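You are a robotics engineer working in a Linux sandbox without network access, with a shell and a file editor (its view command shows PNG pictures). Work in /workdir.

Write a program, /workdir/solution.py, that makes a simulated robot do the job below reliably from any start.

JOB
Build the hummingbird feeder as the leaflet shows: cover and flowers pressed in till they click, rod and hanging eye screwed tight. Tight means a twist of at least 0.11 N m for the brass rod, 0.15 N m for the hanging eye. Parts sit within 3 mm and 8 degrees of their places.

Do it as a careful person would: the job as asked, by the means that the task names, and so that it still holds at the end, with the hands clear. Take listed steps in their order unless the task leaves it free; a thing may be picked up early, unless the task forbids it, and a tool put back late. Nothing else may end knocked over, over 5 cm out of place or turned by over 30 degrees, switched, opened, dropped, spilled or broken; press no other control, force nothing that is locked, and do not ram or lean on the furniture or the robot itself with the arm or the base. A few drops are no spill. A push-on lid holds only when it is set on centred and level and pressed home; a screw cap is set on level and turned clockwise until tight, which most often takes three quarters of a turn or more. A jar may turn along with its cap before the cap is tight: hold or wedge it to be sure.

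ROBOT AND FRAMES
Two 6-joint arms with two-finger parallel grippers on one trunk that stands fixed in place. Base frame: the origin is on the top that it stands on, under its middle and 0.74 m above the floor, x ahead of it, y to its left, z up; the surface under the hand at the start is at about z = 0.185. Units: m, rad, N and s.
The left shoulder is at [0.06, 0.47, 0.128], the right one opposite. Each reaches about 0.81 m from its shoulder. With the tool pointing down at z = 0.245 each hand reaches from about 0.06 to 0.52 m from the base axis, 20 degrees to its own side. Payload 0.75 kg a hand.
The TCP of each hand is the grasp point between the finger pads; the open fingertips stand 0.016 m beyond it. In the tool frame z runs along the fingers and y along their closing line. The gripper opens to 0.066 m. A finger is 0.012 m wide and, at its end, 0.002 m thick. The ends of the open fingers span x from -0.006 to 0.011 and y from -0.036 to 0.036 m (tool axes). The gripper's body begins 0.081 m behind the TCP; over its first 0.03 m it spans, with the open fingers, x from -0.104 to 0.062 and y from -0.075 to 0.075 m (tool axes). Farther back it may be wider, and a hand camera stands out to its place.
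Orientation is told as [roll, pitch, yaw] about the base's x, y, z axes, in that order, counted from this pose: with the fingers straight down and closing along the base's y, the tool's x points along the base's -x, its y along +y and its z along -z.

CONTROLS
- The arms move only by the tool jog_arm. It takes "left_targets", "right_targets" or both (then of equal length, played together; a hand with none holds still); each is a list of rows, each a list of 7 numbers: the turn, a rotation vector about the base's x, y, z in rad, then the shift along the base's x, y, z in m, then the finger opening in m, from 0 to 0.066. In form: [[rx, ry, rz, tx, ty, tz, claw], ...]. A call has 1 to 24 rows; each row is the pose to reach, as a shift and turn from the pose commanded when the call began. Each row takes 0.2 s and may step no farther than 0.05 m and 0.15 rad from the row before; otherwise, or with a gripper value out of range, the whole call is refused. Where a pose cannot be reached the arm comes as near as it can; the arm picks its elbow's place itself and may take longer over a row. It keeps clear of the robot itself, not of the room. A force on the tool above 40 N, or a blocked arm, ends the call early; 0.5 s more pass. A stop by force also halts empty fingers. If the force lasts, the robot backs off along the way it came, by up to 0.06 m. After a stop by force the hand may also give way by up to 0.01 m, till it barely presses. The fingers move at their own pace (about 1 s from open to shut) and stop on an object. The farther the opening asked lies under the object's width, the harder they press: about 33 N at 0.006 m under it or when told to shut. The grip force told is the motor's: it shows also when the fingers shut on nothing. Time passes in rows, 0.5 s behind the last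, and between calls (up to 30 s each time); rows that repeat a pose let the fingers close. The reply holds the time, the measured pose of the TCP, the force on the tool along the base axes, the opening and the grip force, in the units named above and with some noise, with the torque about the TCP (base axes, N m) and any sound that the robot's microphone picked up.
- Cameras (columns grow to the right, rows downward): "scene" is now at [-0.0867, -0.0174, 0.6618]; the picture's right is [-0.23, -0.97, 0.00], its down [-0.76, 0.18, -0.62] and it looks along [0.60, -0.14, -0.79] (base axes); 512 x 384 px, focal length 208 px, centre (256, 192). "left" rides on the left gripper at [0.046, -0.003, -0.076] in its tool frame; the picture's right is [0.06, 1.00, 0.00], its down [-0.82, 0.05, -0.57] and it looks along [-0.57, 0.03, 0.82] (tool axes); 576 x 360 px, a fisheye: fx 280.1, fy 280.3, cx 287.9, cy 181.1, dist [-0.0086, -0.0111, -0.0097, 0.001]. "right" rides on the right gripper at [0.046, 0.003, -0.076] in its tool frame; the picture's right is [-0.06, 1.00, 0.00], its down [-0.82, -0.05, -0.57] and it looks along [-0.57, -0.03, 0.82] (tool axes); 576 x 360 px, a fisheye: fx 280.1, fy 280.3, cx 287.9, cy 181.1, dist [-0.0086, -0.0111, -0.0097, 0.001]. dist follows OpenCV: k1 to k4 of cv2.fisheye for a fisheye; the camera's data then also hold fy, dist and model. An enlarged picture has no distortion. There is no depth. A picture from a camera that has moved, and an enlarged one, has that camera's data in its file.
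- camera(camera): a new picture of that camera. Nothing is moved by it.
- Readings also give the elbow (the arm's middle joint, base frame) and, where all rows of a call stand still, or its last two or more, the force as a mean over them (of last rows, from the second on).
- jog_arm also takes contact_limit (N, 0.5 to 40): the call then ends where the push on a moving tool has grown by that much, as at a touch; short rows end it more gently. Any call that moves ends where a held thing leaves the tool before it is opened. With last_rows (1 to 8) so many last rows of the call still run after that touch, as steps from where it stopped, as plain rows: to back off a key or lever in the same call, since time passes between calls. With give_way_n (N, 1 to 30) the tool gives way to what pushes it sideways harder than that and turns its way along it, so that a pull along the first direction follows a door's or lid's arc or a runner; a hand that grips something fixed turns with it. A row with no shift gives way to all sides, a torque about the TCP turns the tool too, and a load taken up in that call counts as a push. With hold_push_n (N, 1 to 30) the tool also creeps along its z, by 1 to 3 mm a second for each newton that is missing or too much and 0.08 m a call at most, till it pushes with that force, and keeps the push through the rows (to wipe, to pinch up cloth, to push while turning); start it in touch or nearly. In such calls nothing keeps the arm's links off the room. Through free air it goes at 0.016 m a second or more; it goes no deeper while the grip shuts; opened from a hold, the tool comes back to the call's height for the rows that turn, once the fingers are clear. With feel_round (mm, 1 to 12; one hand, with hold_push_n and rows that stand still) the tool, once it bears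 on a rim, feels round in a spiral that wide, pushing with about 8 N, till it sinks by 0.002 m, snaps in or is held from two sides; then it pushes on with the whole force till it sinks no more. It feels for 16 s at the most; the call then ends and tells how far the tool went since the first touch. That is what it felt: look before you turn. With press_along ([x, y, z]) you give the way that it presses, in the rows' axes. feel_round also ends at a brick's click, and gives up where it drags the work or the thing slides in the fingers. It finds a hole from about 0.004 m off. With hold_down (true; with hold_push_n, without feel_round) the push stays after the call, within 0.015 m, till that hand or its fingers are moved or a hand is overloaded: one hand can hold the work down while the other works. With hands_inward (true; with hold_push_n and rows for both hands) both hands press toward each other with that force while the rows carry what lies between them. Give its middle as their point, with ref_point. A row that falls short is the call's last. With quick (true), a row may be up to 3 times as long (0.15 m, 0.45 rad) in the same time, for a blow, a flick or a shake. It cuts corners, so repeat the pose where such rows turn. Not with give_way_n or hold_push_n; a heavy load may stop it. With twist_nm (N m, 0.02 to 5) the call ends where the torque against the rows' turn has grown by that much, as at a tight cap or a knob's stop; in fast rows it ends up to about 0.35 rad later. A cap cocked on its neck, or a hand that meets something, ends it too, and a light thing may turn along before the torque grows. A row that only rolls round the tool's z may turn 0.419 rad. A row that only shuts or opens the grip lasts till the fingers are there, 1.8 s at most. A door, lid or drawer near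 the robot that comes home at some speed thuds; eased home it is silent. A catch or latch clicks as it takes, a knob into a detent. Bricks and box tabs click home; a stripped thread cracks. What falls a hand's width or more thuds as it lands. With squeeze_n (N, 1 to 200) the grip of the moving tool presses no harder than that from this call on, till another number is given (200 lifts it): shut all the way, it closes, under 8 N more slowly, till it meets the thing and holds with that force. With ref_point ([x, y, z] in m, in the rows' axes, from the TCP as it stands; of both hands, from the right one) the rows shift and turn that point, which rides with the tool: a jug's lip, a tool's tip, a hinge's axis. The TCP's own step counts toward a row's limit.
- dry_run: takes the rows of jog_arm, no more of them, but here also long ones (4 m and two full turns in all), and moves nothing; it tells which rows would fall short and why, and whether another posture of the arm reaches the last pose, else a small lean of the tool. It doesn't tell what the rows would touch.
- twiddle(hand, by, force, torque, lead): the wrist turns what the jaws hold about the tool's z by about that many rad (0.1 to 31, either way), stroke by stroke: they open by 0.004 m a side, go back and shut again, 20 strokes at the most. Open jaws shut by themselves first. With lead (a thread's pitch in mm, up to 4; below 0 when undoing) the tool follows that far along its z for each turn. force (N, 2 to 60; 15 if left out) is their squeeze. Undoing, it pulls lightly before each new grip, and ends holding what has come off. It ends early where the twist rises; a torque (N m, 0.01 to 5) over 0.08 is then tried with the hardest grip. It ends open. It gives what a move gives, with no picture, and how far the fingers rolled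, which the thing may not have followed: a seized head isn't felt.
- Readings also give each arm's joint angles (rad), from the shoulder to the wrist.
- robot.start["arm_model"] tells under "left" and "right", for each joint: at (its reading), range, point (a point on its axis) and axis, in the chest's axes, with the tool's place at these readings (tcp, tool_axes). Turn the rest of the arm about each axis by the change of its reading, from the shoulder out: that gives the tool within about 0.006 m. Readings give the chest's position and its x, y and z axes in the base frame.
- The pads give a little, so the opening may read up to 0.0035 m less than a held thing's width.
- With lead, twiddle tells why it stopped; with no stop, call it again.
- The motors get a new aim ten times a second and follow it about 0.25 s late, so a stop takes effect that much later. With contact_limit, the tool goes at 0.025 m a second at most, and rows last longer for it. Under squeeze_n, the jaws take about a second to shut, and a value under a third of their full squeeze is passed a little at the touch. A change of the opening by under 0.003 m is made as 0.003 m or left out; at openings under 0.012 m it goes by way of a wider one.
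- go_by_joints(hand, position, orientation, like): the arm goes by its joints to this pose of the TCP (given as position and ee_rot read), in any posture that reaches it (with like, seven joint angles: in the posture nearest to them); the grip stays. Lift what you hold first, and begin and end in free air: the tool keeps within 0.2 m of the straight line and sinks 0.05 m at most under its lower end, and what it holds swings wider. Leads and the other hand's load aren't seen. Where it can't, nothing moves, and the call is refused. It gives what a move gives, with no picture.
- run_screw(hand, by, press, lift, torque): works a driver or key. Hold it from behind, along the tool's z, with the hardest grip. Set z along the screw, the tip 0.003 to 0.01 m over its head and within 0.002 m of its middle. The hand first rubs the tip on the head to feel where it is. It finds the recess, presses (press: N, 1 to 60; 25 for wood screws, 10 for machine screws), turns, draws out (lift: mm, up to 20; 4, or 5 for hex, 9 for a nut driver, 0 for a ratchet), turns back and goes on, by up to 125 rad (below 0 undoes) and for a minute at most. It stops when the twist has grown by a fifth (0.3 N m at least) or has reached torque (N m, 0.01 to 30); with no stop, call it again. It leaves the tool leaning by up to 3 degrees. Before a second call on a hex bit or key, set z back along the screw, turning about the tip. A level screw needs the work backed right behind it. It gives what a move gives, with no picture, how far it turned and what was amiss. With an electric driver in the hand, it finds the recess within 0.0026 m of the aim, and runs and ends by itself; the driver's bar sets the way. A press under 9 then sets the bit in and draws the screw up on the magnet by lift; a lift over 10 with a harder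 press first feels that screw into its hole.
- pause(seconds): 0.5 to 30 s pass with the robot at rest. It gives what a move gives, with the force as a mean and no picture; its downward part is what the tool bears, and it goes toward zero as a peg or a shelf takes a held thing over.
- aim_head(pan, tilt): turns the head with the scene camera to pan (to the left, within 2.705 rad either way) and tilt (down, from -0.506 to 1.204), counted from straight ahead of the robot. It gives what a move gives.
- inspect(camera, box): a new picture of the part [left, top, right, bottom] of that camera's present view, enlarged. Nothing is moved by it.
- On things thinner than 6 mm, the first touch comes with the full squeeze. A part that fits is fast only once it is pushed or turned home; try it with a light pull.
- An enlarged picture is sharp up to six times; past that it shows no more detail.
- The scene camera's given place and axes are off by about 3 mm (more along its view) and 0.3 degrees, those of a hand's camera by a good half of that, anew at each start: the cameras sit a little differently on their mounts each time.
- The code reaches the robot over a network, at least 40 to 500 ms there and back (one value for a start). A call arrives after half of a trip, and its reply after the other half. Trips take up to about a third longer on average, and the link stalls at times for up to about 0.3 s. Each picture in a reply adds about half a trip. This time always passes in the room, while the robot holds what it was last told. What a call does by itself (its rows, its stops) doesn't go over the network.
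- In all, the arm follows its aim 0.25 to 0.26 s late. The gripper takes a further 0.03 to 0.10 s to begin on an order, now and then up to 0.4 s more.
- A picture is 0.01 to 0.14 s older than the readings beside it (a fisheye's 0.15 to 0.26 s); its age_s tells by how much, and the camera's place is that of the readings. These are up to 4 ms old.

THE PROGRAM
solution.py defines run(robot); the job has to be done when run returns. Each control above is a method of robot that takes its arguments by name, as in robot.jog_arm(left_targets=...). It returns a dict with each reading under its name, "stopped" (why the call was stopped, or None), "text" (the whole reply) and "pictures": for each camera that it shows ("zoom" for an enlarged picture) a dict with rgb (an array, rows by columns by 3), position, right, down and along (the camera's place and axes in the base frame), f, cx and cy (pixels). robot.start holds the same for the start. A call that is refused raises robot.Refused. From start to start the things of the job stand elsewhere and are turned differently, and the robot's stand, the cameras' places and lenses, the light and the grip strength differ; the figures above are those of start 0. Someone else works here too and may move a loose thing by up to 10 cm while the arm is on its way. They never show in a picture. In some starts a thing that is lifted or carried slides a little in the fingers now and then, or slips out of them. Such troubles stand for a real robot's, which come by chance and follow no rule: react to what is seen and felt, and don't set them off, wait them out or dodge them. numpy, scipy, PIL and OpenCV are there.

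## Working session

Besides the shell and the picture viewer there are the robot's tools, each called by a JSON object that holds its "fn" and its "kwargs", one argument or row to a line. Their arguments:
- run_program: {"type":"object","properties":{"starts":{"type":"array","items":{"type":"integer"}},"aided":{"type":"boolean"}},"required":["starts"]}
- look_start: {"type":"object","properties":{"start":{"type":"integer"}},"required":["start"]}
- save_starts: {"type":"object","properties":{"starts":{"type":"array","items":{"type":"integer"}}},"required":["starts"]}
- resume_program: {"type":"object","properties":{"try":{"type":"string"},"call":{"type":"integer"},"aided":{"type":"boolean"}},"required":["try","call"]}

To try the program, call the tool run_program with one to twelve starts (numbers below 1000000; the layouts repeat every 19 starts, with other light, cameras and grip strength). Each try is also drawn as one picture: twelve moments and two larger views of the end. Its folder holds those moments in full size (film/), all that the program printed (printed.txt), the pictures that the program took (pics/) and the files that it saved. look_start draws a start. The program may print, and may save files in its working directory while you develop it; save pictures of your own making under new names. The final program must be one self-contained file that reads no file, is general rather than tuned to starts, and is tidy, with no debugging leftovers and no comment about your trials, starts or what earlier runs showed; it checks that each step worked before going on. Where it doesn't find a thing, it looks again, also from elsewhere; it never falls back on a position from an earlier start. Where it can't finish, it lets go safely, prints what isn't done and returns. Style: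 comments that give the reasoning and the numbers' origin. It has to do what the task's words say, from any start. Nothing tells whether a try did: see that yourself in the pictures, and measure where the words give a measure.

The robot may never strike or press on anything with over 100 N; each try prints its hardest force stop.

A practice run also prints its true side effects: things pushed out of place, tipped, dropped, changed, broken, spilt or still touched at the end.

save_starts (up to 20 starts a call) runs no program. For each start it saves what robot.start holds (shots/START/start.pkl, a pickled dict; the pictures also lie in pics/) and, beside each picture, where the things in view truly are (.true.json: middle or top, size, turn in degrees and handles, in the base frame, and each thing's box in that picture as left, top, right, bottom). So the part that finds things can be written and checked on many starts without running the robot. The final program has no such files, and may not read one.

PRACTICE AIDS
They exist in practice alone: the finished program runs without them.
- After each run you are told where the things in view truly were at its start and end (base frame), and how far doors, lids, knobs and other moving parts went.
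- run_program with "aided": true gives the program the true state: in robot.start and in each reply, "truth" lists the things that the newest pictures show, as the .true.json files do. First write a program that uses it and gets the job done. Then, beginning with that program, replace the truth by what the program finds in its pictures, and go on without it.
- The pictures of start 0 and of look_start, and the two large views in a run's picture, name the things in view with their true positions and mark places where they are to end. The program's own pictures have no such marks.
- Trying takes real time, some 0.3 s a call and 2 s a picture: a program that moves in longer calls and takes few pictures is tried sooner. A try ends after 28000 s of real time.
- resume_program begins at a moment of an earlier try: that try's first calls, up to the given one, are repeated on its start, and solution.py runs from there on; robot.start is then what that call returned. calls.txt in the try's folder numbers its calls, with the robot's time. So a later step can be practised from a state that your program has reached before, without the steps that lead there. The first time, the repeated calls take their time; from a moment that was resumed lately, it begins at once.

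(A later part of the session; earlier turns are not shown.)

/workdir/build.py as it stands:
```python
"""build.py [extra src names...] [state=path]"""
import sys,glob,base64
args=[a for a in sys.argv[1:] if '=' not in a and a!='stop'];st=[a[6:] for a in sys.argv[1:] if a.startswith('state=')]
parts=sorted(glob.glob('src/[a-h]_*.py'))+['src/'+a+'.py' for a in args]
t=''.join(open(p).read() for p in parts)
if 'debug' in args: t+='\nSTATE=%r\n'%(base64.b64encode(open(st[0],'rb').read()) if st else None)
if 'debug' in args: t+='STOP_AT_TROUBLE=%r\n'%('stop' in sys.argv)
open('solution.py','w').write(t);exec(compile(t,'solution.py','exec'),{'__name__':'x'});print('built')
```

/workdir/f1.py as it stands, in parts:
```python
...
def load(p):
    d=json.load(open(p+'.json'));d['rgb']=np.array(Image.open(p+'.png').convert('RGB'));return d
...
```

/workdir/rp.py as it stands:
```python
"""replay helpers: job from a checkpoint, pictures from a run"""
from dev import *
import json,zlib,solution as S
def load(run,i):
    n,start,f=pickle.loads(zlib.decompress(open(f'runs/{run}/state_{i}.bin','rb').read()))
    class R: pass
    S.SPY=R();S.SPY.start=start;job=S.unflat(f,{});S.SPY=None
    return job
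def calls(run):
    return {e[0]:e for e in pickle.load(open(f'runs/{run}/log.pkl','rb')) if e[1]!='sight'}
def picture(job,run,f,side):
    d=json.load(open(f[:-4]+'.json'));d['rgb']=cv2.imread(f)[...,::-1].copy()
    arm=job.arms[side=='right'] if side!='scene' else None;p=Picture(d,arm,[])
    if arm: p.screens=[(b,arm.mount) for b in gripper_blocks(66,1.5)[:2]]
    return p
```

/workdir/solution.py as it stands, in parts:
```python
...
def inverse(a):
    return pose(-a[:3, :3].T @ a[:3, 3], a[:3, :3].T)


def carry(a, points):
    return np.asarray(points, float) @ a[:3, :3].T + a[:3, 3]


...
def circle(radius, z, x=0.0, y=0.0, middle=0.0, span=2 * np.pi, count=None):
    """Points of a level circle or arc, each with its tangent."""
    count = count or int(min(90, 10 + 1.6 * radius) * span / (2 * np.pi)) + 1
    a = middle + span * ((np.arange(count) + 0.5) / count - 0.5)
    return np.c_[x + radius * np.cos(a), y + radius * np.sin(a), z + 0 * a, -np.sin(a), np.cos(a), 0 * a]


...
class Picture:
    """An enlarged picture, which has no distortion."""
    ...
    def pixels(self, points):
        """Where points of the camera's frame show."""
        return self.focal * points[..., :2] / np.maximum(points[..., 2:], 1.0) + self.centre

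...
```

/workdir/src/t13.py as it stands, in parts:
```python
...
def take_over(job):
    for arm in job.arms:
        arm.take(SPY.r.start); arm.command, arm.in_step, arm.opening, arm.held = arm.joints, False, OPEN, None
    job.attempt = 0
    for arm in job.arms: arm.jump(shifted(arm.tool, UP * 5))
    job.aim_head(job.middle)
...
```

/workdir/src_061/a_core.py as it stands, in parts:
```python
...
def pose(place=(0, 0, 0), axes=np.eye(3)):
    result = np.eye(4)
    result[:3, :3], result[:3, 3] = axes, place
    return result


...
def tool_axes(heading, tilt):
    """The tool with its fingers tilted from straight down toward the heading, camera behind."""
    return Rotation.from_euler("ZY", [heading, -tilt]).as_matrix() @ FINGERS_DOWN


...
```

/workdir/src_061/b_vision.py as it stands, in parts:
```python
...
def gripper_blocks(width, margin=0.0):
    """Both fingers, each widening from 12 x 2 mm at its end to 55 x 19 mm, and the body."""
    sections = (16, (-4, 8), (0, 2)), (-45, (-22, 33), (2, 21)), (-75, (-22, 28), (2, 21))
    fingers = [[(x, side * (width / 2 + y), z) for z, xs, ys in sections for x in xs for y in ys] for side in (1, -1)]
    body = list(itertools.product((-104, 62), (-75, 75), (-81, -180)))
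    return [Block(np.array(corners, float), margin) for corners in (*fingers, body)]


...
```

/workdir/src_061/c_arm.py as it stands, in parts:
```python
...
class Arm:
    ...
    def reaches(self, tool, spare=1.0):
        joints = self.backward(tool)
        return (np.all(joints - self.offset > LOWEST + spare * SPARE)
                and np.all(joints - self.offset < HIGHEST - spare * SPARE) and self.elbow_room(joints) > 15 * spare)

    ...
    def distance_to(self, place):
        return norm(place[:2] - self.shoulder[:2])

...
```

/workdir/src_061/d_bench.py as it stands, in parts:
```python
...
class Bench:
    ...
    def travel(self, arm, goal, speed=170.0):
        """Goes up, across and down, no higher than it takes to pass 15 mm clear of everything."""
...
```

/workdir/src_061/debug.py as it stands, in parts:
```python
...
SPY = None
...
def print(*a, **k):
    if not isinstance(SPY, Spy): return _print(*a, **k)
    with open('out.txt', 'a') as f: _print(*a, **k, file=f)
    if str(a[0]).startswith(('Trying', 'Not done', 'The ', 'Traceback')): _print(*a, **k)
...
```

```bash
cd /workdir && cut -c1-330 runs/064_start213/out.txt | tail -50; python3 - <<'E'
import pickle,collections,re
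D=pickle.load(open('runs/064_start213/dry.pkl','rb'))
c=collections.Counter(re.sub(r'[-\d.]+','#',t)[:260] for _,_,t in D)
for k,v in c.most_common(12): print(v,repr(k))
E
```

```text
 [197] sight_of cover by left m0.60 s0.95 at [173.6  -0.8  27.6] moved [-0.4 -5.8 -0.4] [-1.  -0.3  1.3]
 [197] sight_of cover by left m0.61 s0.96 at [173.6  -0.6  27.9] moved [-0.4 -5.6 -0.1] [-0.9 -0.3  1.4]
 [198] sight_of perch ring by left m0.72 s0.37 at [174.5  -1.9   5.6] moved [ 0.9 -1.3 -1. ] [-0.9  0.   0.7]
 [201] sight_of cover by left m0.62 s0.95 at [173.9   0.   27.7] moved [ 0.3  0.6 -0.2] [-0.9 -0.5 -0. ]
 [201] sight_of cover by left m0.62 s0.95 at [173.9   0.   27.7] moved [ 0.3  0.6 -0.2] [-0.9 -0.5 -0. ]
 [202] sight_of perch ring by left m0.79 s0.36 at [174.6  -0.7   5.5] moved [-0.2  0.6  0.1] [-0.8 -0.7  1.1]
 [205] sight_of cover by left m0.63 s0.97 at [171.1   0.6  26.8] moved [-2.8  0.6 -0.9] [-0.3  0.5  0.3]
 [205] sight_of cover by left m0.63 s0.97 at [171.    0.6  26.7] moved [-2.9  0.6 -0.9] [-0.3  0.5  0.3]
 [206] sight_of perch ring by left m0.83 s0.35 at [171.4  -0.1   4.7] moved [ 1.5 -3.   1.2] [-0.2  0.3  0.5]
 [211] sight_of cover by right m0.62 s0.94 at [174.2   9.7  31.6] moved [3.2 9.1 4.8] [ 1.2 -0.3 -3.1]
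 [211] sight_of cover by right m0.63 s0.94 at [174.2   9.7  31.6] moved [3.2 9.  4.9] [ 1.2 -0.3 -3.1]
 [212] sight_of perch ring by right m0.84 s0.34 at [175.1  10.1   9.5] moved [ 0.9  0.4 -0.8] [ 1.2 -0.3 -1.7]
 [215] sight_of cover by right m0.61 s0.94 at [173.8   7.1  30.2] moved [-0.4 -2.6 -1.4] [ 0.1 -0.  -0. ]
 [215] sight_of cover by right m0.61 s0.94 at [173.8   7.1  30.1] moved [-0.4 -2.5 -1.5] [ 0.2 -0.  -0. ]
 [216] sight_of perch ring by right m0.73 s0.39 at [174.2   7.1   7.7] moved [0.6 3.7 1.3] [ 0.2  0.  -3. ]
 [219] sight_of cover by right m0.61 s0.96 at [171.9   5.2  30.1] moved [-1.9 -2.   0. ] [0.  0.1 0.1]
 [219] sight_of cover by right m0.62 s0.96 at [171.9   5.1  30.1] moved [-1.9 -2.  -0. ] [0.  0.1 0.1]
 [220] sight_of perch ring by right m0.79 s0.35 at [172.6   5.1   8.1] moved [ 0.3 -0.   0.4] [-0.   0.1 -1.8]
!! recover None call 222
 [232] sight_of flower by left m0.12 s1.01 at [201.7 349.8   7.5] moved [-12.3   8.8   2.5] [0.1 0.1 2.2]
 [232] sight_of flower by left m0.14 s1.00 at [192.1 350.9  19.5] moved [-21.9   9.9  14.5] [4.9 9.  0.3]
[('basin', array([172.,   5.,   2.])), ('perch ring', array([172.,   5.,   9.])), ('cover', array([172.,   5.,  30.])), ('flower', array([216., -13.,  35.])), ('flower', array([165.,  53.,  35.])), ('flower', array([119., 332.,   9.])), ('brass rod', array([ 187., -223.,    5.])), ('moat cup', array([ 182., -151.,    5.])), ('ha
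== found at call 236
   [237] jog_arm  ["left hand out of reach, approached as far as the arm can: row 5 (row 5: the arm would meet the robot's body; short by 0.037 m and 0.017 rad)"]
 [240] sight_of flower by left m0.66 s1.00 at [114.3 329.7  11.8] moved [-4.5 -2.1  3.2] [-2.7 -0.1 -2.2]
flower [[0.64, -0.07, 0.76, 114.26], [-0.11, 0.98, 0.18, 329.68], [-0.76, -0.2, 0.62, 11.81], [0.0, 0.0, 0.0, 1.0]]
   true flower port [218.  -12.   32.5] yaw 69.0 tilt 0
   true flower port [166.   52.   32.5] yaw 69.0 tilt 0
   true flower port [128.  332.    3.5] yaw 94.0 tilt 51
left hand would fall short: row 1 (row 1: the arm would meet the robot's body; short by 0.046 m and 0.192 rad; no clear posture reaches the last pose from here)
every row is in reach
left hand would fall short: row 1 (row 1: the arm would meet the robot's body; short by 0.063 m and 0.524 rad; no clear posture reaches the last pose from here; it does with the tool turned by [0.454, -0.14, -0.209] rad about the base axes)
every row is in reach
left hand would fall short: row 1 (row 1: joint 6 at its end (1 is at the shoulder); short by 0.075 m and 0.698 rad; another posture of the arm reaches the last pose)
415 'every row is in reach'
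100 "left hand would fall short: row # (row #: the arm would meet the robot's body; short by # m and # rad; no clear posture reaches the last pose from here)"
88 'left hand would fall short: row # (row #: joint # at its end (# is at the shoulder); short by # m and # rad; another posture of the arm reaches the last pose)'
55 "left hand would fall short: row # (row #: the arm would meet the robot's body; short by # m and # rad; no clear posture reaches the last pose from here; it does with the tool turned by [#, #, #] rad about the base axes)"
21 "left hand would fall short: row # (row #: the arm would meet the robot's body; short by # m and # rad; another posture of the arm reaches the last pose)"
14 'left hand would fall short: row # (row #: joint # at its end (# is at the shoulder); short by # m and # rad; no clear posture reaches the last pose from here; it does with the tool turned by [#, #, #] rad about the base axes)'
5 'left hand would fall short: row # (row #: joint # at its end (# is at the shoulder); short by # m and # rad; no clear posture reaches the last pose from here)'
1 "left hand would fall short: row # (row #: the arm can't take that pose from this posture; short by # m and # rad; no clear posture reaches the last pose from here; it does with the tool turned by [#, #, #] rad about the base axes)"
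1 "left hand would fall short: row # (row #: the arm can't take that pose from this posture; short by # m and # rad; another posture of the arm reaches the last pose)"
```

```bash
cd /workdir && cat > bs.py <<'E'
import json,cv2,numpy as np,glob
from solution import *
def pic(f):
    d=json.load(open(f[:-4]+'.json'));d['rgb']=cv2.imread(f)[...,::-1].copy();return Picture(d,None,[])
ims=[]
for f in ('224','222','232','370'):
    p=pic(f'runs/061_start213/pics/{f}_zoom.png');im=cv2.resize((255*(p.rgb[...,::-1]/255.)**0.55).astype(np.uint8),None,fx=1.5,fy=1.5)
    for s in (1,-1):
      for r,z,c in ((112,0,(0,255,0)),(112,10,(0,255,255)),(75,80,(0,0,255)),(60,160,(255,0,0))):
        q=carry(inverse(p.pose),circle(r,z,60,470*s,count=72)[:,:3]);u=p.pixels(q[q[:,2]>10])
        for a in u:
            if abs(a).max()<3000: cv2.circle(im,tuple((a*1.5).astype(int).tolist()),2,c,-1)
      for x in range(-200,1,25):
        for y in (-50,50):
            q=carry(inverse(p.pose),np.array([[x,470*s+y,0.],[x,470*s+y,50.]]));u=p.pixels(q[q[:,2]>10])
            for a in u:
                if abs(a).max()<3000: cv2.circle(im,tuple((a*1.5).astype(int).tolist()),2,(255,0,255),-1)
    ims.append(im)
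cv2.imwrite('tmp/a.png',np.vstack([np.hstack(ims[:2]),np.hstack(ims[2:])]))
E
python3 bs.py
```

```text
Traceback (most recent call last):
  File "/workdir/bs.py", line 19, in <module>
    cv2.imwrite('tmp/a.png',np.vstack([np.hstack(ims[:2]),np.hstack(ims[2:])]))
                            ~~~~~~~~~^^^^^^^^^^^^^^^^^^^^^^^^^^^^^^^^^^^^^^^^^
ValueError: all the input array dimensions except for the concatenation axis must match exactly, but along dimension 1, the array at index 0 has size 1536 and the array at index 1 has size 1728
```

View /workdir/tmp/a.png

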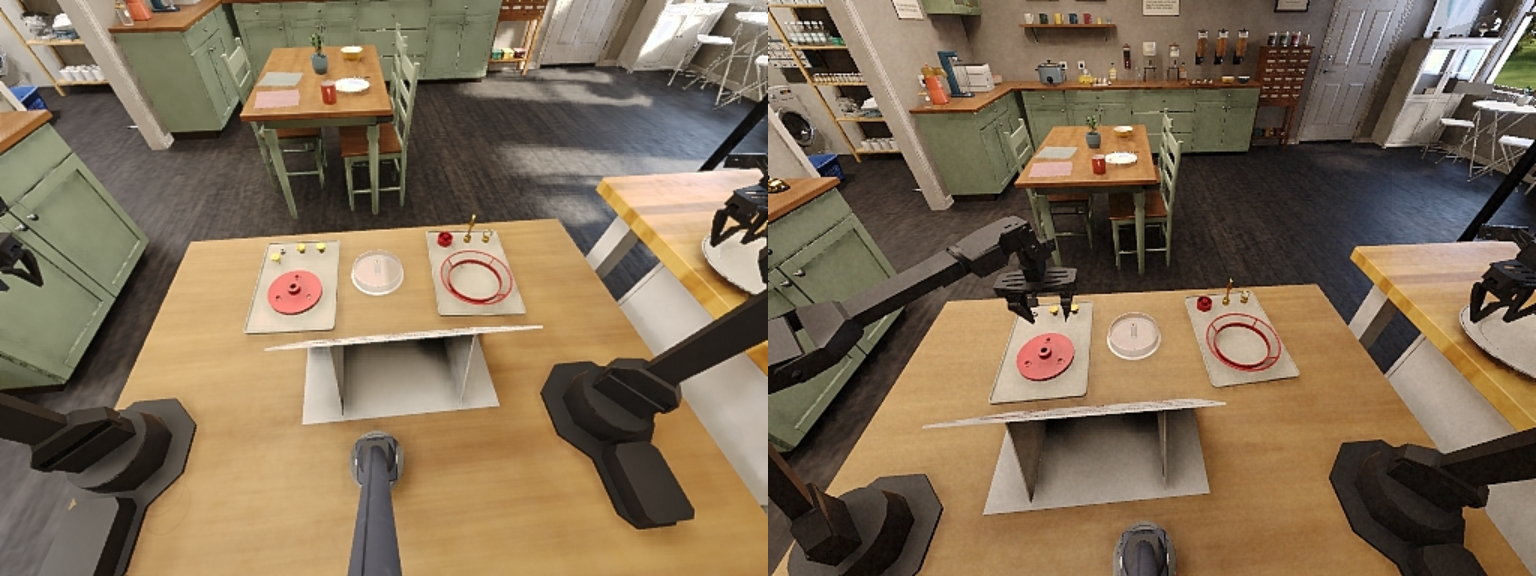

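```bash
cd /workdir && sed -i 's/ims.append(im)/ims.append(cv2.resize(im,(768,768)))/' bs.py && python3 bs.py
```

```text
(no output)
```

View /workdir/tmp/a.png

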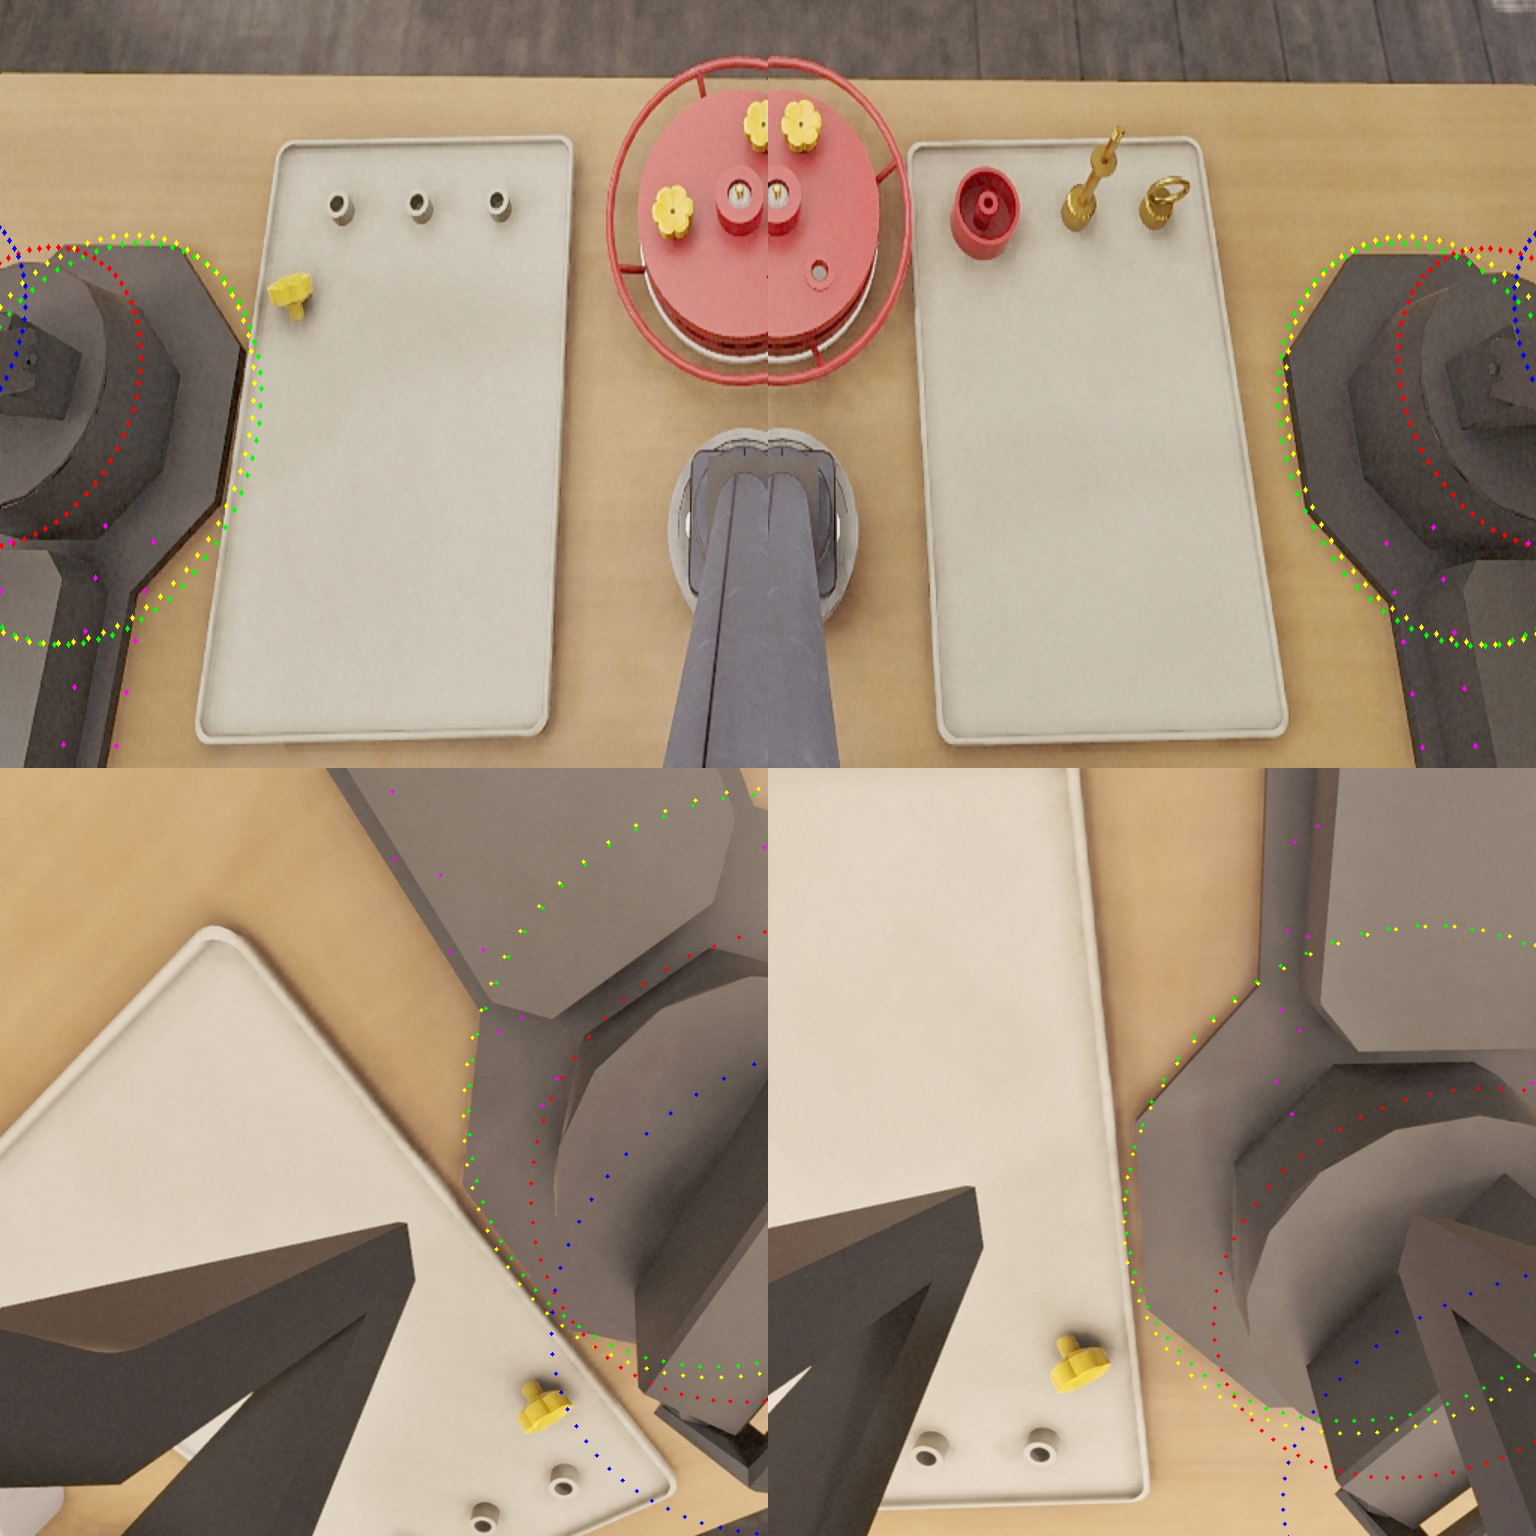

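```bash
cd /workdir && cat > bs2.py <<'E'
import pickle,re,numpy as np
from rp import *
job=load('064_start213','found');arm=job.arms[0]
D=pickle.load(open('runs/064_start213/dry.pkl','rb'))
sh=arm.shoulder
def base(R,top,R2):
    return np.vstack([circle(112,10,*sh[:2],count=48)[:,:3]]+[circle(R,z,*sh[:2],count=32)[:,:3] for z in (30,55,80)]+[circle(R2,z,*sh[:2],count=24)[:,:3] for z in np.arange(100,top+1,20)])
rows=[]
for tool,j,t in D:
    free='every row' in t; blocked="robot's body" in t and 'no clear posture' in t
    if not(free or blocked): continue
    B=gripper_blocks(45)
    loc=carry(inverse(tool),base(70,160,55))
    g=[b.gap(loc) for b in B]
    wrist=tool[:3,3]-200*tool[:3,2]
    rows.append((free,min(g[:2]),g[2],arm.distance_to(wrist),wrist[2],*j,arm.reaches(tool),arm.distance_to(tool[:3,3])))
A=np.array(rows,float);print(len(A),A[:,0].sum())
gap=A[:,1:3].min(1)
for lo in range(-40,80,10):
    m=(gap>=lo)&(gap<lo+10);r=m&(A[:,11]>0);print(lo,'free',int(A[m,0].sum()),'blocked',int((1-A[m,0]).sum()),'| within reaches:',int(A[r,0].sum()),int((1-A[r,0]).sum()))
np.set_printoptions(precision=2,suppress=True,linewidth=200)
print(A[(A[:,0]==0)&(gap>5)])
E
python3 bs2.py
```

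```text
570 415.0
-40 free 1 blocked 15 | within reaches: 0 0
-30 free 1 blocked 23 | within reaches: 0 2
-20 free 3 blocked 22 | within reaches: 2 5
-10 free 6 blocked 24 | within reaches: 2 21
0 free 13 blocked 20 | within reaches: 8 17
10 free 29 blocked 19 | within reaches: 20 17
20 free 30 blocked 10 | within reaches: 28 8
30 free 42 blocked 4 | within reaches: 37 4
40 free 35 blocked 0 | within reaches: 35 0
50 free 40 blocked 0 | within reaches: 37 0
60 free 36 blocked 0 | within reaches: 36 0
70 free 35 blocked 0 | within reaches: 34 0
[[  0.    13.48  54.4  272.38 149.67  -0.33   1.16   2.21  -0.34   1.38  -0.77   1.   146.66]
 [  0.    35.31  22.91 171.18 263.14  -1.41   1.85   2.41  -0.03   1.26   0.21   1.   121.56]
 [  0.    24.59  11.54 166.54 273.12  -0.07   1.89   2.4   -0.04   1.24  -0.93   1.   131.85]
 [  0.    33.08  31.75 239.95 220.88  -1.41   1.48   2.27  -0.31   1.45   1.39   1.   137.39]
 [  0.    30.47  13.66 169.68 238.11  -2.04   1.78   2.46   0.02   0.88   0.76   1.   170.5 ]
 [  0.    15.72  25.04 203.98 245.77  -2.29   1.67   2.34   0.22   1.43  -2.11   1.   113.78]
 [  0.    21.32  26.72 219.54 234.29  -0.88   1.59   2.31   0.     1.36   2.12   1.   121.02]
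 [  0.    24.88  30.4  168.93 280.13  -0.91   1.9    2.37   0.03   1.41  -2.93   0.   107.26]
 [  0.    23.24  17.39 191.17 210.15  -0.48   1.6    2.44  -0.44   1.26   2.17   1.   131.26]
 [  0.     9.7   83.58 307.65 114.41  -1.93   0.98   2.08   0.03   1.56   0.59   1.   130.64]
 [  0.    15.03  29.56 211.37 213.41  -0.85   1.55   2.37  -0.19   1.38   0.41   1.   101.65]
 [  0.    10.82  37.46 179.31 280.48   0.52   1.85   2.34  -0.27   1.59  -0.71   1.    99.94]
 [  0.    15.06  27.93 222.17 189.71  -0.8    1.43   2.36  -0.38   1.19   1.72   1.   145.09]
 [  0.    17.42  25.07 190.94 231.36  -1.09   1.67   2.41   0.09   1.25  -0.28   1.   113.18]
 [  0.     8.24  11.22  77.19 302.23  -1.66   2.37   2.5   -0.01   1.25   0.5    1.   115.33]
 [  0.    28.63  58.96 276.89 168.53  -0.31   1.22   2.18  -0.3    1.58  -1.2    1.   132.33]
 [  0.    21.79   5.   174.35 255.21   0.27   1.81   2.41  -0.26   1.24   1.42   1.   133.74]
 [  0.    20.65  75.72 293.97 153.73  -0.09   1.13   2.13  -0.26   1.62  -2.91   0.   137.  ]
 [  0.    17.64  17.59 160.19 280.27  -1.07   1.93   2.4   -0.15   1.33  -0.88   1.   120.5 ]
 [  0.    15.49  33.32 225.7  224.54   0.26   1.54   2.31  -0.36   1.6    2.94   0.   114.93]
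 [  0.    56.21  27.27 155.2  216.33  -0.22   1.76   2.54  -0.34   0.56  -0.92   1.   206.09]
 [  0.    15.82  31.49 189.77 230.3   -0.83   1.68   2.41  -0.11   1.03  -1.69   1.   153.2 ]
 [  0.    30.15  16.48 218.48 209.05  -0.49   1.51   2.35  -0.42   1.43  -0.47   1.   130.52]
 [  0.    46.16  11.97 197.09 202.85  -2.1    1.55   2.43   0.68   1.25  -2.91   0.   172.12]
 [  0.    16.9   29.8  220.81 224.15  -2.77   1.55   2.33   0.4    1.65   2.72   1.   112.48]
 [  0.    23.75  25.08 162.05 244.33  -1.23   1.83   2.47   0.01   0.94   1.29   1.   159.74]
 [  0.    39.14  24.87 165.33 203.79  -2.41   1.66   2.53   0.82   0.89  -2.22   1.   201.11]
 [  0.    13.89  52.7  236.88 234.82  -0.44   1.53   2.26   0.15   1.55  -2.36   1.   113.14]
 [  0.    21.15  62.95 240.15 239.48  -0.59   1.53   2.24  -0.19   1.64  -2.73   1.   108.93]
 [  0.    32.25  15.75 163.69 278.38  -0.31   1.91   2.39  -0.1    1.28  -2.35   1.   127.77]
 [  0.     5.88  39.95 224.04 230.19  -0.47   1.56   2.31   0.01   1.48   2.2    1.   101.85]
 [  0.    38.45  33.1  221.58 245.09  -1.33   1.61   2.29   0.48   1.61  -0.31   1.   138.82]
 [  0.    41.79  31.19 202.81 247.68  -0.55   1.68   2.34  -0.32   1.31   1.97   1.   144.13]
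 [  0.    30.19  28.39 167.09 291.56  -0.53   1.93   2.35   0.17   1.36  -2.61   1.   129.23]
 [  0.    16.54  27.44 224.7  174.55  -1.48   1.36   2.37   0.42   1.6   -1.02   1.   105.64]
 [  0.    50.89  34.94 157.28 217.34  -0.64   1.75   2.54  -0.2    0.61   1.9    1.   195.41]
 [  0.    19.29  68.25 253.41 215.23  -0.69   1.42   2.23  -0.16   1.68  -2.03   1.   102.84]]
```

```bash
cd /workdir && cat >> bs2.py <<'E'
print('search')
S=[(tool,'every row' in t) for tool,j,t in D if ('every row' in t or ("robot's body" in t and 'no clear posture' in t)) and arm.reaches(tool,0.5)]
B=gripper_blocks(45);free=np.array([f for _,f in S]);res=[]
for R in (60,75,90,105):
  for R2 in (40,55,70,85):
    for top in (120,160,200):
      P=np.vstack([circle(112,10,*sh[:2],count=48)[:,:3]]+[circle(R,z,*sh[:2],count=32)[:,:3] for z in (30,55,80)]+[circle(R2,z,*sh[:2],count=24)[:,:3] for z in np.arange(100,top+1,20)])
      g=np.array([min(b.gap(carry(inverse(tool),P)) for b in B) for tool,_ in S])
      res.append((int((g[free]<=g[~free].max()).sum()),R,R2,top,round(g[~free].max(),1),round(g[free].min(),1)))
print(free.sum(),(~free).sum())
for r in sorted(res)[:12]: print(r)
E
python3 bs2.py | sed -n '/search/,$p'
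```

```text
search
409 125
(40, 90, 40, 120, np.float64(24.1), np.float64(-0.8))
(43, 90, 55, 120, np.float64(24.1), np.float64(-0.8))
(48, 105, 55, 120, np.float64(19.8), np.float64(-6.9))
(49, 105, 40, 160, np.float64(18.7), np.float64(-27.2))
(53, 105, 70, 120, np.float64(18.7), np.float64(-13.6))
(54, 105, 40, 120, np.float64(21.7), np.float64(-6.9))
(56, 90, 70, 120, np.float64(24.1), np.float64(-13.6))
(58, 90, 40, 160, np.float64(24.1), np.float64(-27.2))
(62, 105, 55, 160, np.float64(18.7), np.float64(-30.4))
(63, 105, 40, 200, np.float64(18.7), np.float64(-31.9))
(65, 75, 40, 120, np.float64(36.8), np.float64(1.4))
(69, 90, 40, 200, np.float64(24.1), np.float64(-31.9))
```

```bash
cd /workdir && grep -l "out of reach" runs/*/out.txt | tr '\n' ' '; echo; grep -h "out of reach" runs/04[4-9]*/out.txt runs/05*/out.txt runs/06*/out.txt | cut -c1-260 | head -20; grep -c "out of reach" runs/04[0-6]*/printed.txt | grep -v ":0"; python3 - <<'E'
from rp import *
C=calls('064_start213')
for n in (236,237,238,239):
    e=C[n];print(n,e[1],len(e[2].get('left_targets',[])),e[3]['stopped'],e[3].get('left_position'))
print(C[237][3]['text'][:1500])
E
```

```text
runs/059_start147/out.txt runs/064_start213/out.txt 
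   [492] jog_arm  ["right hand out of reach, approached as far as the arm can: row 18 (row 18: the arm can't take that pose from this posture; short by 0.006 m and 0.017 rad)"]
   [237] jog_arm  ["left hand out of reach, approached as far as the arm can: row 5 (row 5: the arm would meet the robot's body; short by 0.037 m and 0.017 rad)"]
236 inspect 0 None None
237 jog_arm 7 None [0.0539, 0.3503, 0.1095]Traceback (most recent call last):
  File "<stdin>", line 4, in <module>
KeyError: 238
```

```bash
cd /workdir && python3 - <<'E'
from rp import *
C=calls('064_start213')
print(C[237][3]['text'][:900])
for n in sorted(C):
    if 233<=n<=245:
        e=C[n];rows=e[2].get('left_targets',[]);print(n,e[1],len(rows),np.round(rows[-1],3) if rows else e[2].get('position'),e[3]['stopped'],e[3].get('left_position'),e[3].get('left_ee_rot'))
E
```

```text
t: 455.1
left_position: [0.0539, 0.3503, 0.1095]
left_ee_rot: [-0.018, -0.017, -0.585]
left_contact_force: [-2.9, 3.0, 7.8]
left_ft_torque: [0.33, 0.04, 0.03]
left_gripper_width: 0.066
left_grasp_force: 0.0
left_joint angles: [1.632, -0.812, 0.0, 2.613, -0.005, 1.318, 1.047]
left_elbow: [0.0711, 0.6459, 0.3781]
left hand out of reach, approached as far as the arm can: row 5 (row 5: the arm would meet the robot's body; short by 0.037 m and 0.017 rad)
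right_position: [0.3308, -0.4509, 0.2603]
right_ee_rot: [-0.003, -0.227, 0.073]
right_contact_force: [1.3, -0.3, 0.0]
right_ft_torque: [0.05, 0.07, 0.01]
right_gripper_width: 0.0655
right_grasp_force: 0.1
right_joint angles: [0.073, -0.433, 0.0, 1.904, -0.005, 1.445, 0.002]
right_elbow: [-0.0121, -0.4751, 0.4249]
left joints allow a turn about the tool's z of: [4.014, -1.92]
chest position: [-0.0001, 0.0001, 0.128]
chest axes: [[1.0, 0.0, 0.0
233 jog_arm 9 [-0.02  0.05 -0.32 -0.16  0.09  0.11  0.07] None [0.0193, 0.4379, 0.1998] [-0.026, 0.005, -0.516]
234 go_by_joints 0 [0.016929587825014615, 0.4362256985696653, 0.20084555343947608] None [0.0193, 0.4372, 0.1999] [-0.021, 0.003, -0.527]
235 inspect 0 None None None None
236 inspect 0 None None None None
237 jog_arm 7 [ 0.01 -0.02 -0.09  0.1  -0.09 -0.14  0.07] None [0.0539, 0.3503, 0.1095] [-0.018, -0.017, -0.585]
239 jog_arm 6 [ 0.    0.   -0.    0.    0.   -0.    0.07] None [0.0552, 0.3501, 0.109] [-0.016, -0.015, -0.586]
240 inspect 0 None None None None
241 jog_arm 15 [-0.06 -0.2   0.54  0.22  0.1   0.2   0.07] None [0.275, 0.4565, 0.3042] [-0.005, -0.206, -0.042]
242 go_by_joints 0 [0.3331736859190414, 0.45174962803138335, 0.2549783576010572] None [0.3319, 0.4526, 0.2567] [0.008, -0.204, -0.079]
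```

```bash
cd /workdir && cat > src/t15.py <<'E'

def test(job):
    take_over(job)
    arm = job.arms[0]
    job.travel(arm, pose((230, 380, 130), tool_axes(-0.5, 0)))
    def go(*rows):
        r = SPY.jog_arm(left_targets=[[0, 0, 0, *(np.array(v) / 1000), 0.066] for v in rows]); print(rows[-1], np.array(r['left_position']) * 1000, r['left_contact_force'])
    go((0, 0, 0), (0, 0, 0))
    go(*[(-15 * i, 6 * i, 0) for i in range(1, 9)], (-120, 48, 0))
    go((0, 0, 0), (0, 0, 0))
    go(*[(15 * i, -6 * i, 0) for i in range(1, 9)], (120, -48, 0))
E
python3 build.py debug full t13 t15 state=tmp/state213.bin
```

```text
built
```

{"fn": "resume_program", "kwargs": {
  "try": "061_start213",
  "call": 190,
  "aided": true
}}

```text
start 213: the program ran to its end; ended at 345 s after 10 calls; force stops 0; side effects: none; picture: runs/065_start213/film.png
truly, at the start (base frame, m): nectar basin middle [0.172, 0.009, 0.033], turned -4.0 degrees; perch ring middle [0.018, -0.215, 0.02], turned 91.0 degrees; ant moat cup middle [0.182, -0.151, 0.018], turned 91.0 degrees; feeder cover middle [0.027, 0.245, 0.02], turned 91.0 degrees; flower port middle [0.188, 0.188, 0.019], turned 91.0 degrees; flower port middle [0.187, 0.248, 0.019], turned 91.0 degrees; flower port middle [0.214, 0.341, 0.017], turned 87.0 degrees; brass rod middle [0.187, -0.223, 0.057], turned 91.0 degrees; hanging eye middle [0.188, -0.283, 0.029], turned 91.0 degrees; perch tray middle [0.068, -0.213, 0.007], turned 91.0 degrees; flower tray middle [0.067, 0.245, 0.009], turned 91.0 degrees
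truly, at the end (base frame, m): nectar basin middle [0.174, 0.005, 0.033], turned -4.0 degrees; perch ring middle [0.174, 0.004, 0.021], turned 65.0 degrees; ant moat cup middle [0.182, -0.151, 0.018], turned 91.0 degrees; feeder cover middle [0.174, 0.005, 0.043], turned 69.0 degrees; flower port middle [0.218, -0.012, 0.044], turned 69.0 degrees; flower port middle [0.166, 0.052, 0.044], turned 69.0 degrees; flower port middle [0.128, 0.332, 0.015], turned 94.0 degrees; brass rod middle [0.187, -0.223, 0.057], turned 91.0 degrees; hanging eye middle [0.188, -0.283, 0.029], turned 91.0 degrees; flower tray middle [0.067, 0.246, 0.009], turned 91.0 degrees; perch tray middle [0.068, -0.213, 0.007], turned 91.0 degrees
```

```bash
cd /workdir && cut -c1-260 runs/065_start213/out.txt
```

```text
(0, 0, 0) [230.1 380.2 129.7] [-0.3, -1.8, -4.1]
(-120, 48, 0) [113.3 428.  133.6] [6.6, -5.8, 5.7]
(0, 0, 0) [113.1 428.2 133.4] [5.4, -6.7, 5.3]
(120, -48, 0) [228.1 381.4 130.1] [-10.1, 3.4, -4.5]
```

```bash
cd /workdir && sed -i 's/pose((230, 380, 130)/pose((230, 380, 70)/; s/range(1, 9)\], (-120, 48, 0))/range(1, 8)], (-105, 42, 0))/; s/range(1, 9)\], (120, -48, 0))/range(1, 8)], (105, -42, 0))/' src/t15.py && cat src/t15.py && python3 build.py debug full t13 t15 state=tmp/state213.bin
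```

```text
def test(job):
    take_over(job)
    arm = job.arms[0]
    job.travel(arm, pose((230, 380, 70), tool_axes(-0.5, 0)))
    def go(*rows):
        r = SPY.jog_arm(left_targets=[[0, 0, 0, *(np.array(v) / 1000), 0.066] for v in rows]); print(rows[-1], np.array(r['left_position']) * 1000, r['left_contact_force'])
    go((0, 0, 0), (0, 0, 0))
    go(*[(-15 * i, 6 * i, 0) for i in range(1, 8)], (-105, 42, 0))
    go((0, 0, 0), (0, 0, 0))
    go(*[(15 * i, -6 * i, 0) for i in range(1, 8)], (105, -42, 0))
built
```

{"fn": "resume_program", "kwargs": {
  "try": "061_start213",
  "call": 190,
  "aided": true
}}

```text
start 213: the program ran to its end; ended at 344 s after 10 calls; force stops 0; side effects: none; picture: runs/066_start213/film.png
truly, at the start (base frame, m): nectar basin middle [0.172, 0.009, 0.033], turned -4.0 degrees; perch ring middle [0.018, -0.215, 0.02], turned 91.0 degrees; ant moat cup middle [0.182, -0.151, 0.018], turned 91.0 degrees; feeder cover middle [0.027, 0.245, 0.02], turned 91.0 degrees; flower port middle [0.188, 0.188, 0.019], turned 91.0 degrees; flower port middle [0.187, 0.248, 0.019], turned 91.0 degrees; flower port middle [0.214, 0.341, 0.017], turned 87.0 degrees; brass rod middle [0.187, -0.223, 0.057], turned 91.0 degrees; hanging eye middle [0.188, -0.283, 0.029], turned 91.0 degrees; perch tray middle [0.068, -0.213, 0.007], turned 91.0 degrees; flower tray middle [0.067, 0.245, 0.009], turned 91.0 degrees
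truly, at the end (base frame, m): nectar basin middle [0.174, 0.005, 0.033], turned -4.0 degrees; perch ring middle [0.174, 0.004, 0.021], turned 65.0 degrees; ant moat cup middle [0.182, -0.151, 0.018], turned 91.0 degrees; feeder cover middle [0.174, 0.005, 0.043], turned 69.0 degrees; flower port middle [0.218, -0.012, 0.044], turned 69.0 degrees; flower port middle [0.166, 0.052, 0.044], turned 69.0 degrees; flower port middle [0.128, 0.332, 0.015], turned 94.0 degrees; brass rod middle [0.187, -0.223, 0.057], turned 91.0 degrees; hanging eye middle [0.188, -0.283, 0.029], turned 91.0 degrees; flower tray middle [0.067, 0.246, 0.009], turned 91.0 degrees; perch tray middle [0.068, -0.213, 0.007], turned 91.0 degrees
```

```bash
cd /workdir && cut -c1-260 runs/066_start213/out.txt; grep -n "pole" src/[a-h]_*.py
```

```text
(0, 0, 0) [229.3 380.4  69.2] [4.5, -4.4, -1.7]
   [198] jog_arm  ["left hand out of reach, approached as far as the arm can: row 5 (row 5: the arm would meet the robot's body; short by 0.008 m and 0.0 rad)"]
(-105, 42, 0) [166.4 406.   72.5] [11.4, -4.2, 1.2]
(0, 0, 0) [165.7 405.9  72.4] [11.8, -5.0, -0.4]
(105, -42, 0) [264.5 366.3  70. ] [-11.1, 4.0, -1.4]
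src/d_bench.py:132:        # The head's pole stands on the origin, on a foot of 55 mm radius.
src/d_bench.py:134:        self.pole = np.vstack([circle(55, 40)[::4, :3]]
src/d_bench.py:320:        points = np.vstack([self.pole] + [carry(other.pose, other.shape.points) for other in self.known
```

```bash
cd /workdir && cat > bs3.py <<'E'
exec(open('bs2.py').read().split("def base")[0])
S=[(tool,'every row' in t) for tool,j,t in D if ('every row' in t or ("robot's body" in t and 'no clear posture' in t)) and arm.reaches(tool,0.5)]
B=gripper_blocks(45);free=np.array([f for _,f in S]);res=[]
for R0 in (120,130,140):
 for R1 in (90,100,110,120):
  for z1 in (85,100):
   for R2,z2 in ((50,140),(60,160),(70,160),(60,180),(80,140)):
      zs=np.arange(10,z2+1,15)
      P=np.vstack([circle(np.interp(z,(25,z1,z2),(R0,R1,R2)),z,*sh[:2],count=60)[:,:3] for z in zs])
      g=np.array([min(b.gap(carry(inverse(tool),P)) for b in B) for tool,_ in S])
      res.append((int((g[~free]>0.5).sum()),int((g[free]<=1.5).sum()),R0,R1,z1,R2,z2,round(g[~free].max(),1)))
print(free.sum(),(~free).sum())
for r in sorted(res)[:14]: print(r)
E
python3 bs3.py; sed -n 122,140p src/d_bench.py
```

```text
409 125
(0, 60, 120, 120, 100, 80, 140, np.float64(-0.6))
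(0, 61, 130, 120, 100, 80, 140, np.float64(-0.6))
(0, 62, 140, 120, 100, 80, 140, np.float64(-0.6))
(0, 64, 120, 120, 100, 60, 160, np.float64(-0.6))
(0, 65, 120, 120, 100, 70, 160, np.float64(-0.6))
(0, 65, 130, 120, 100, 60, 160, np.float64(-0.6))
(0, 66, 130, 120, 100, 70, 160, np.float64(-0.6))
(0, 66, 140, 120, 100, 60, 160, np.float64(-0.6))
(0, 67, 140, 120, 100, 70, 160, np.float64(-0.6))
(0, 71, 120, 120, 100, 60, 180, np.float64(-0.6))
(0, 72, 130, 120, 100, 60, 180, np.float64(-0.6))
(0, 73, 140, 120, 100, 60, 180, np.float64(-0.6))
(1, 43, 130, 110, 100, 80, 140, np.float64(2.0))
(1, 44, 140, 110, 100, 80, 140, np.float64(2.0))


class Bench:
    def __init__(self, robot):
        self.robot = robot
        self.arms = Arm(robot, "left"), Arm(robot, "right")
        self.head = robot.start["pictures"]["scene"]
        self.parts = [Part(shape, pose(NOWHERE)) for shape in (BASIN, RING, COVER, *[FLOWER] * 3, ROD, MOAT, EYE)]
        self.missing = list(self.parts)
        self.middle, self.near_edge, self.attempt = None, -1e3, 0
        # The head's pole stands on the origin, on a foot of 55 mm radius.
        top = camera_pose(self.head)[:3, 3]
        self.pole = np.vstack([circle(55, 40)[::4, :3]]
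                              + [circle(30, 0)[::5, :3] + top * z / top[2] for z in range(50, 400, 25)])

    def part(self, shape):
        return next(part for part in self.parts if part.shape is shape)

    def other(self, arm):
```

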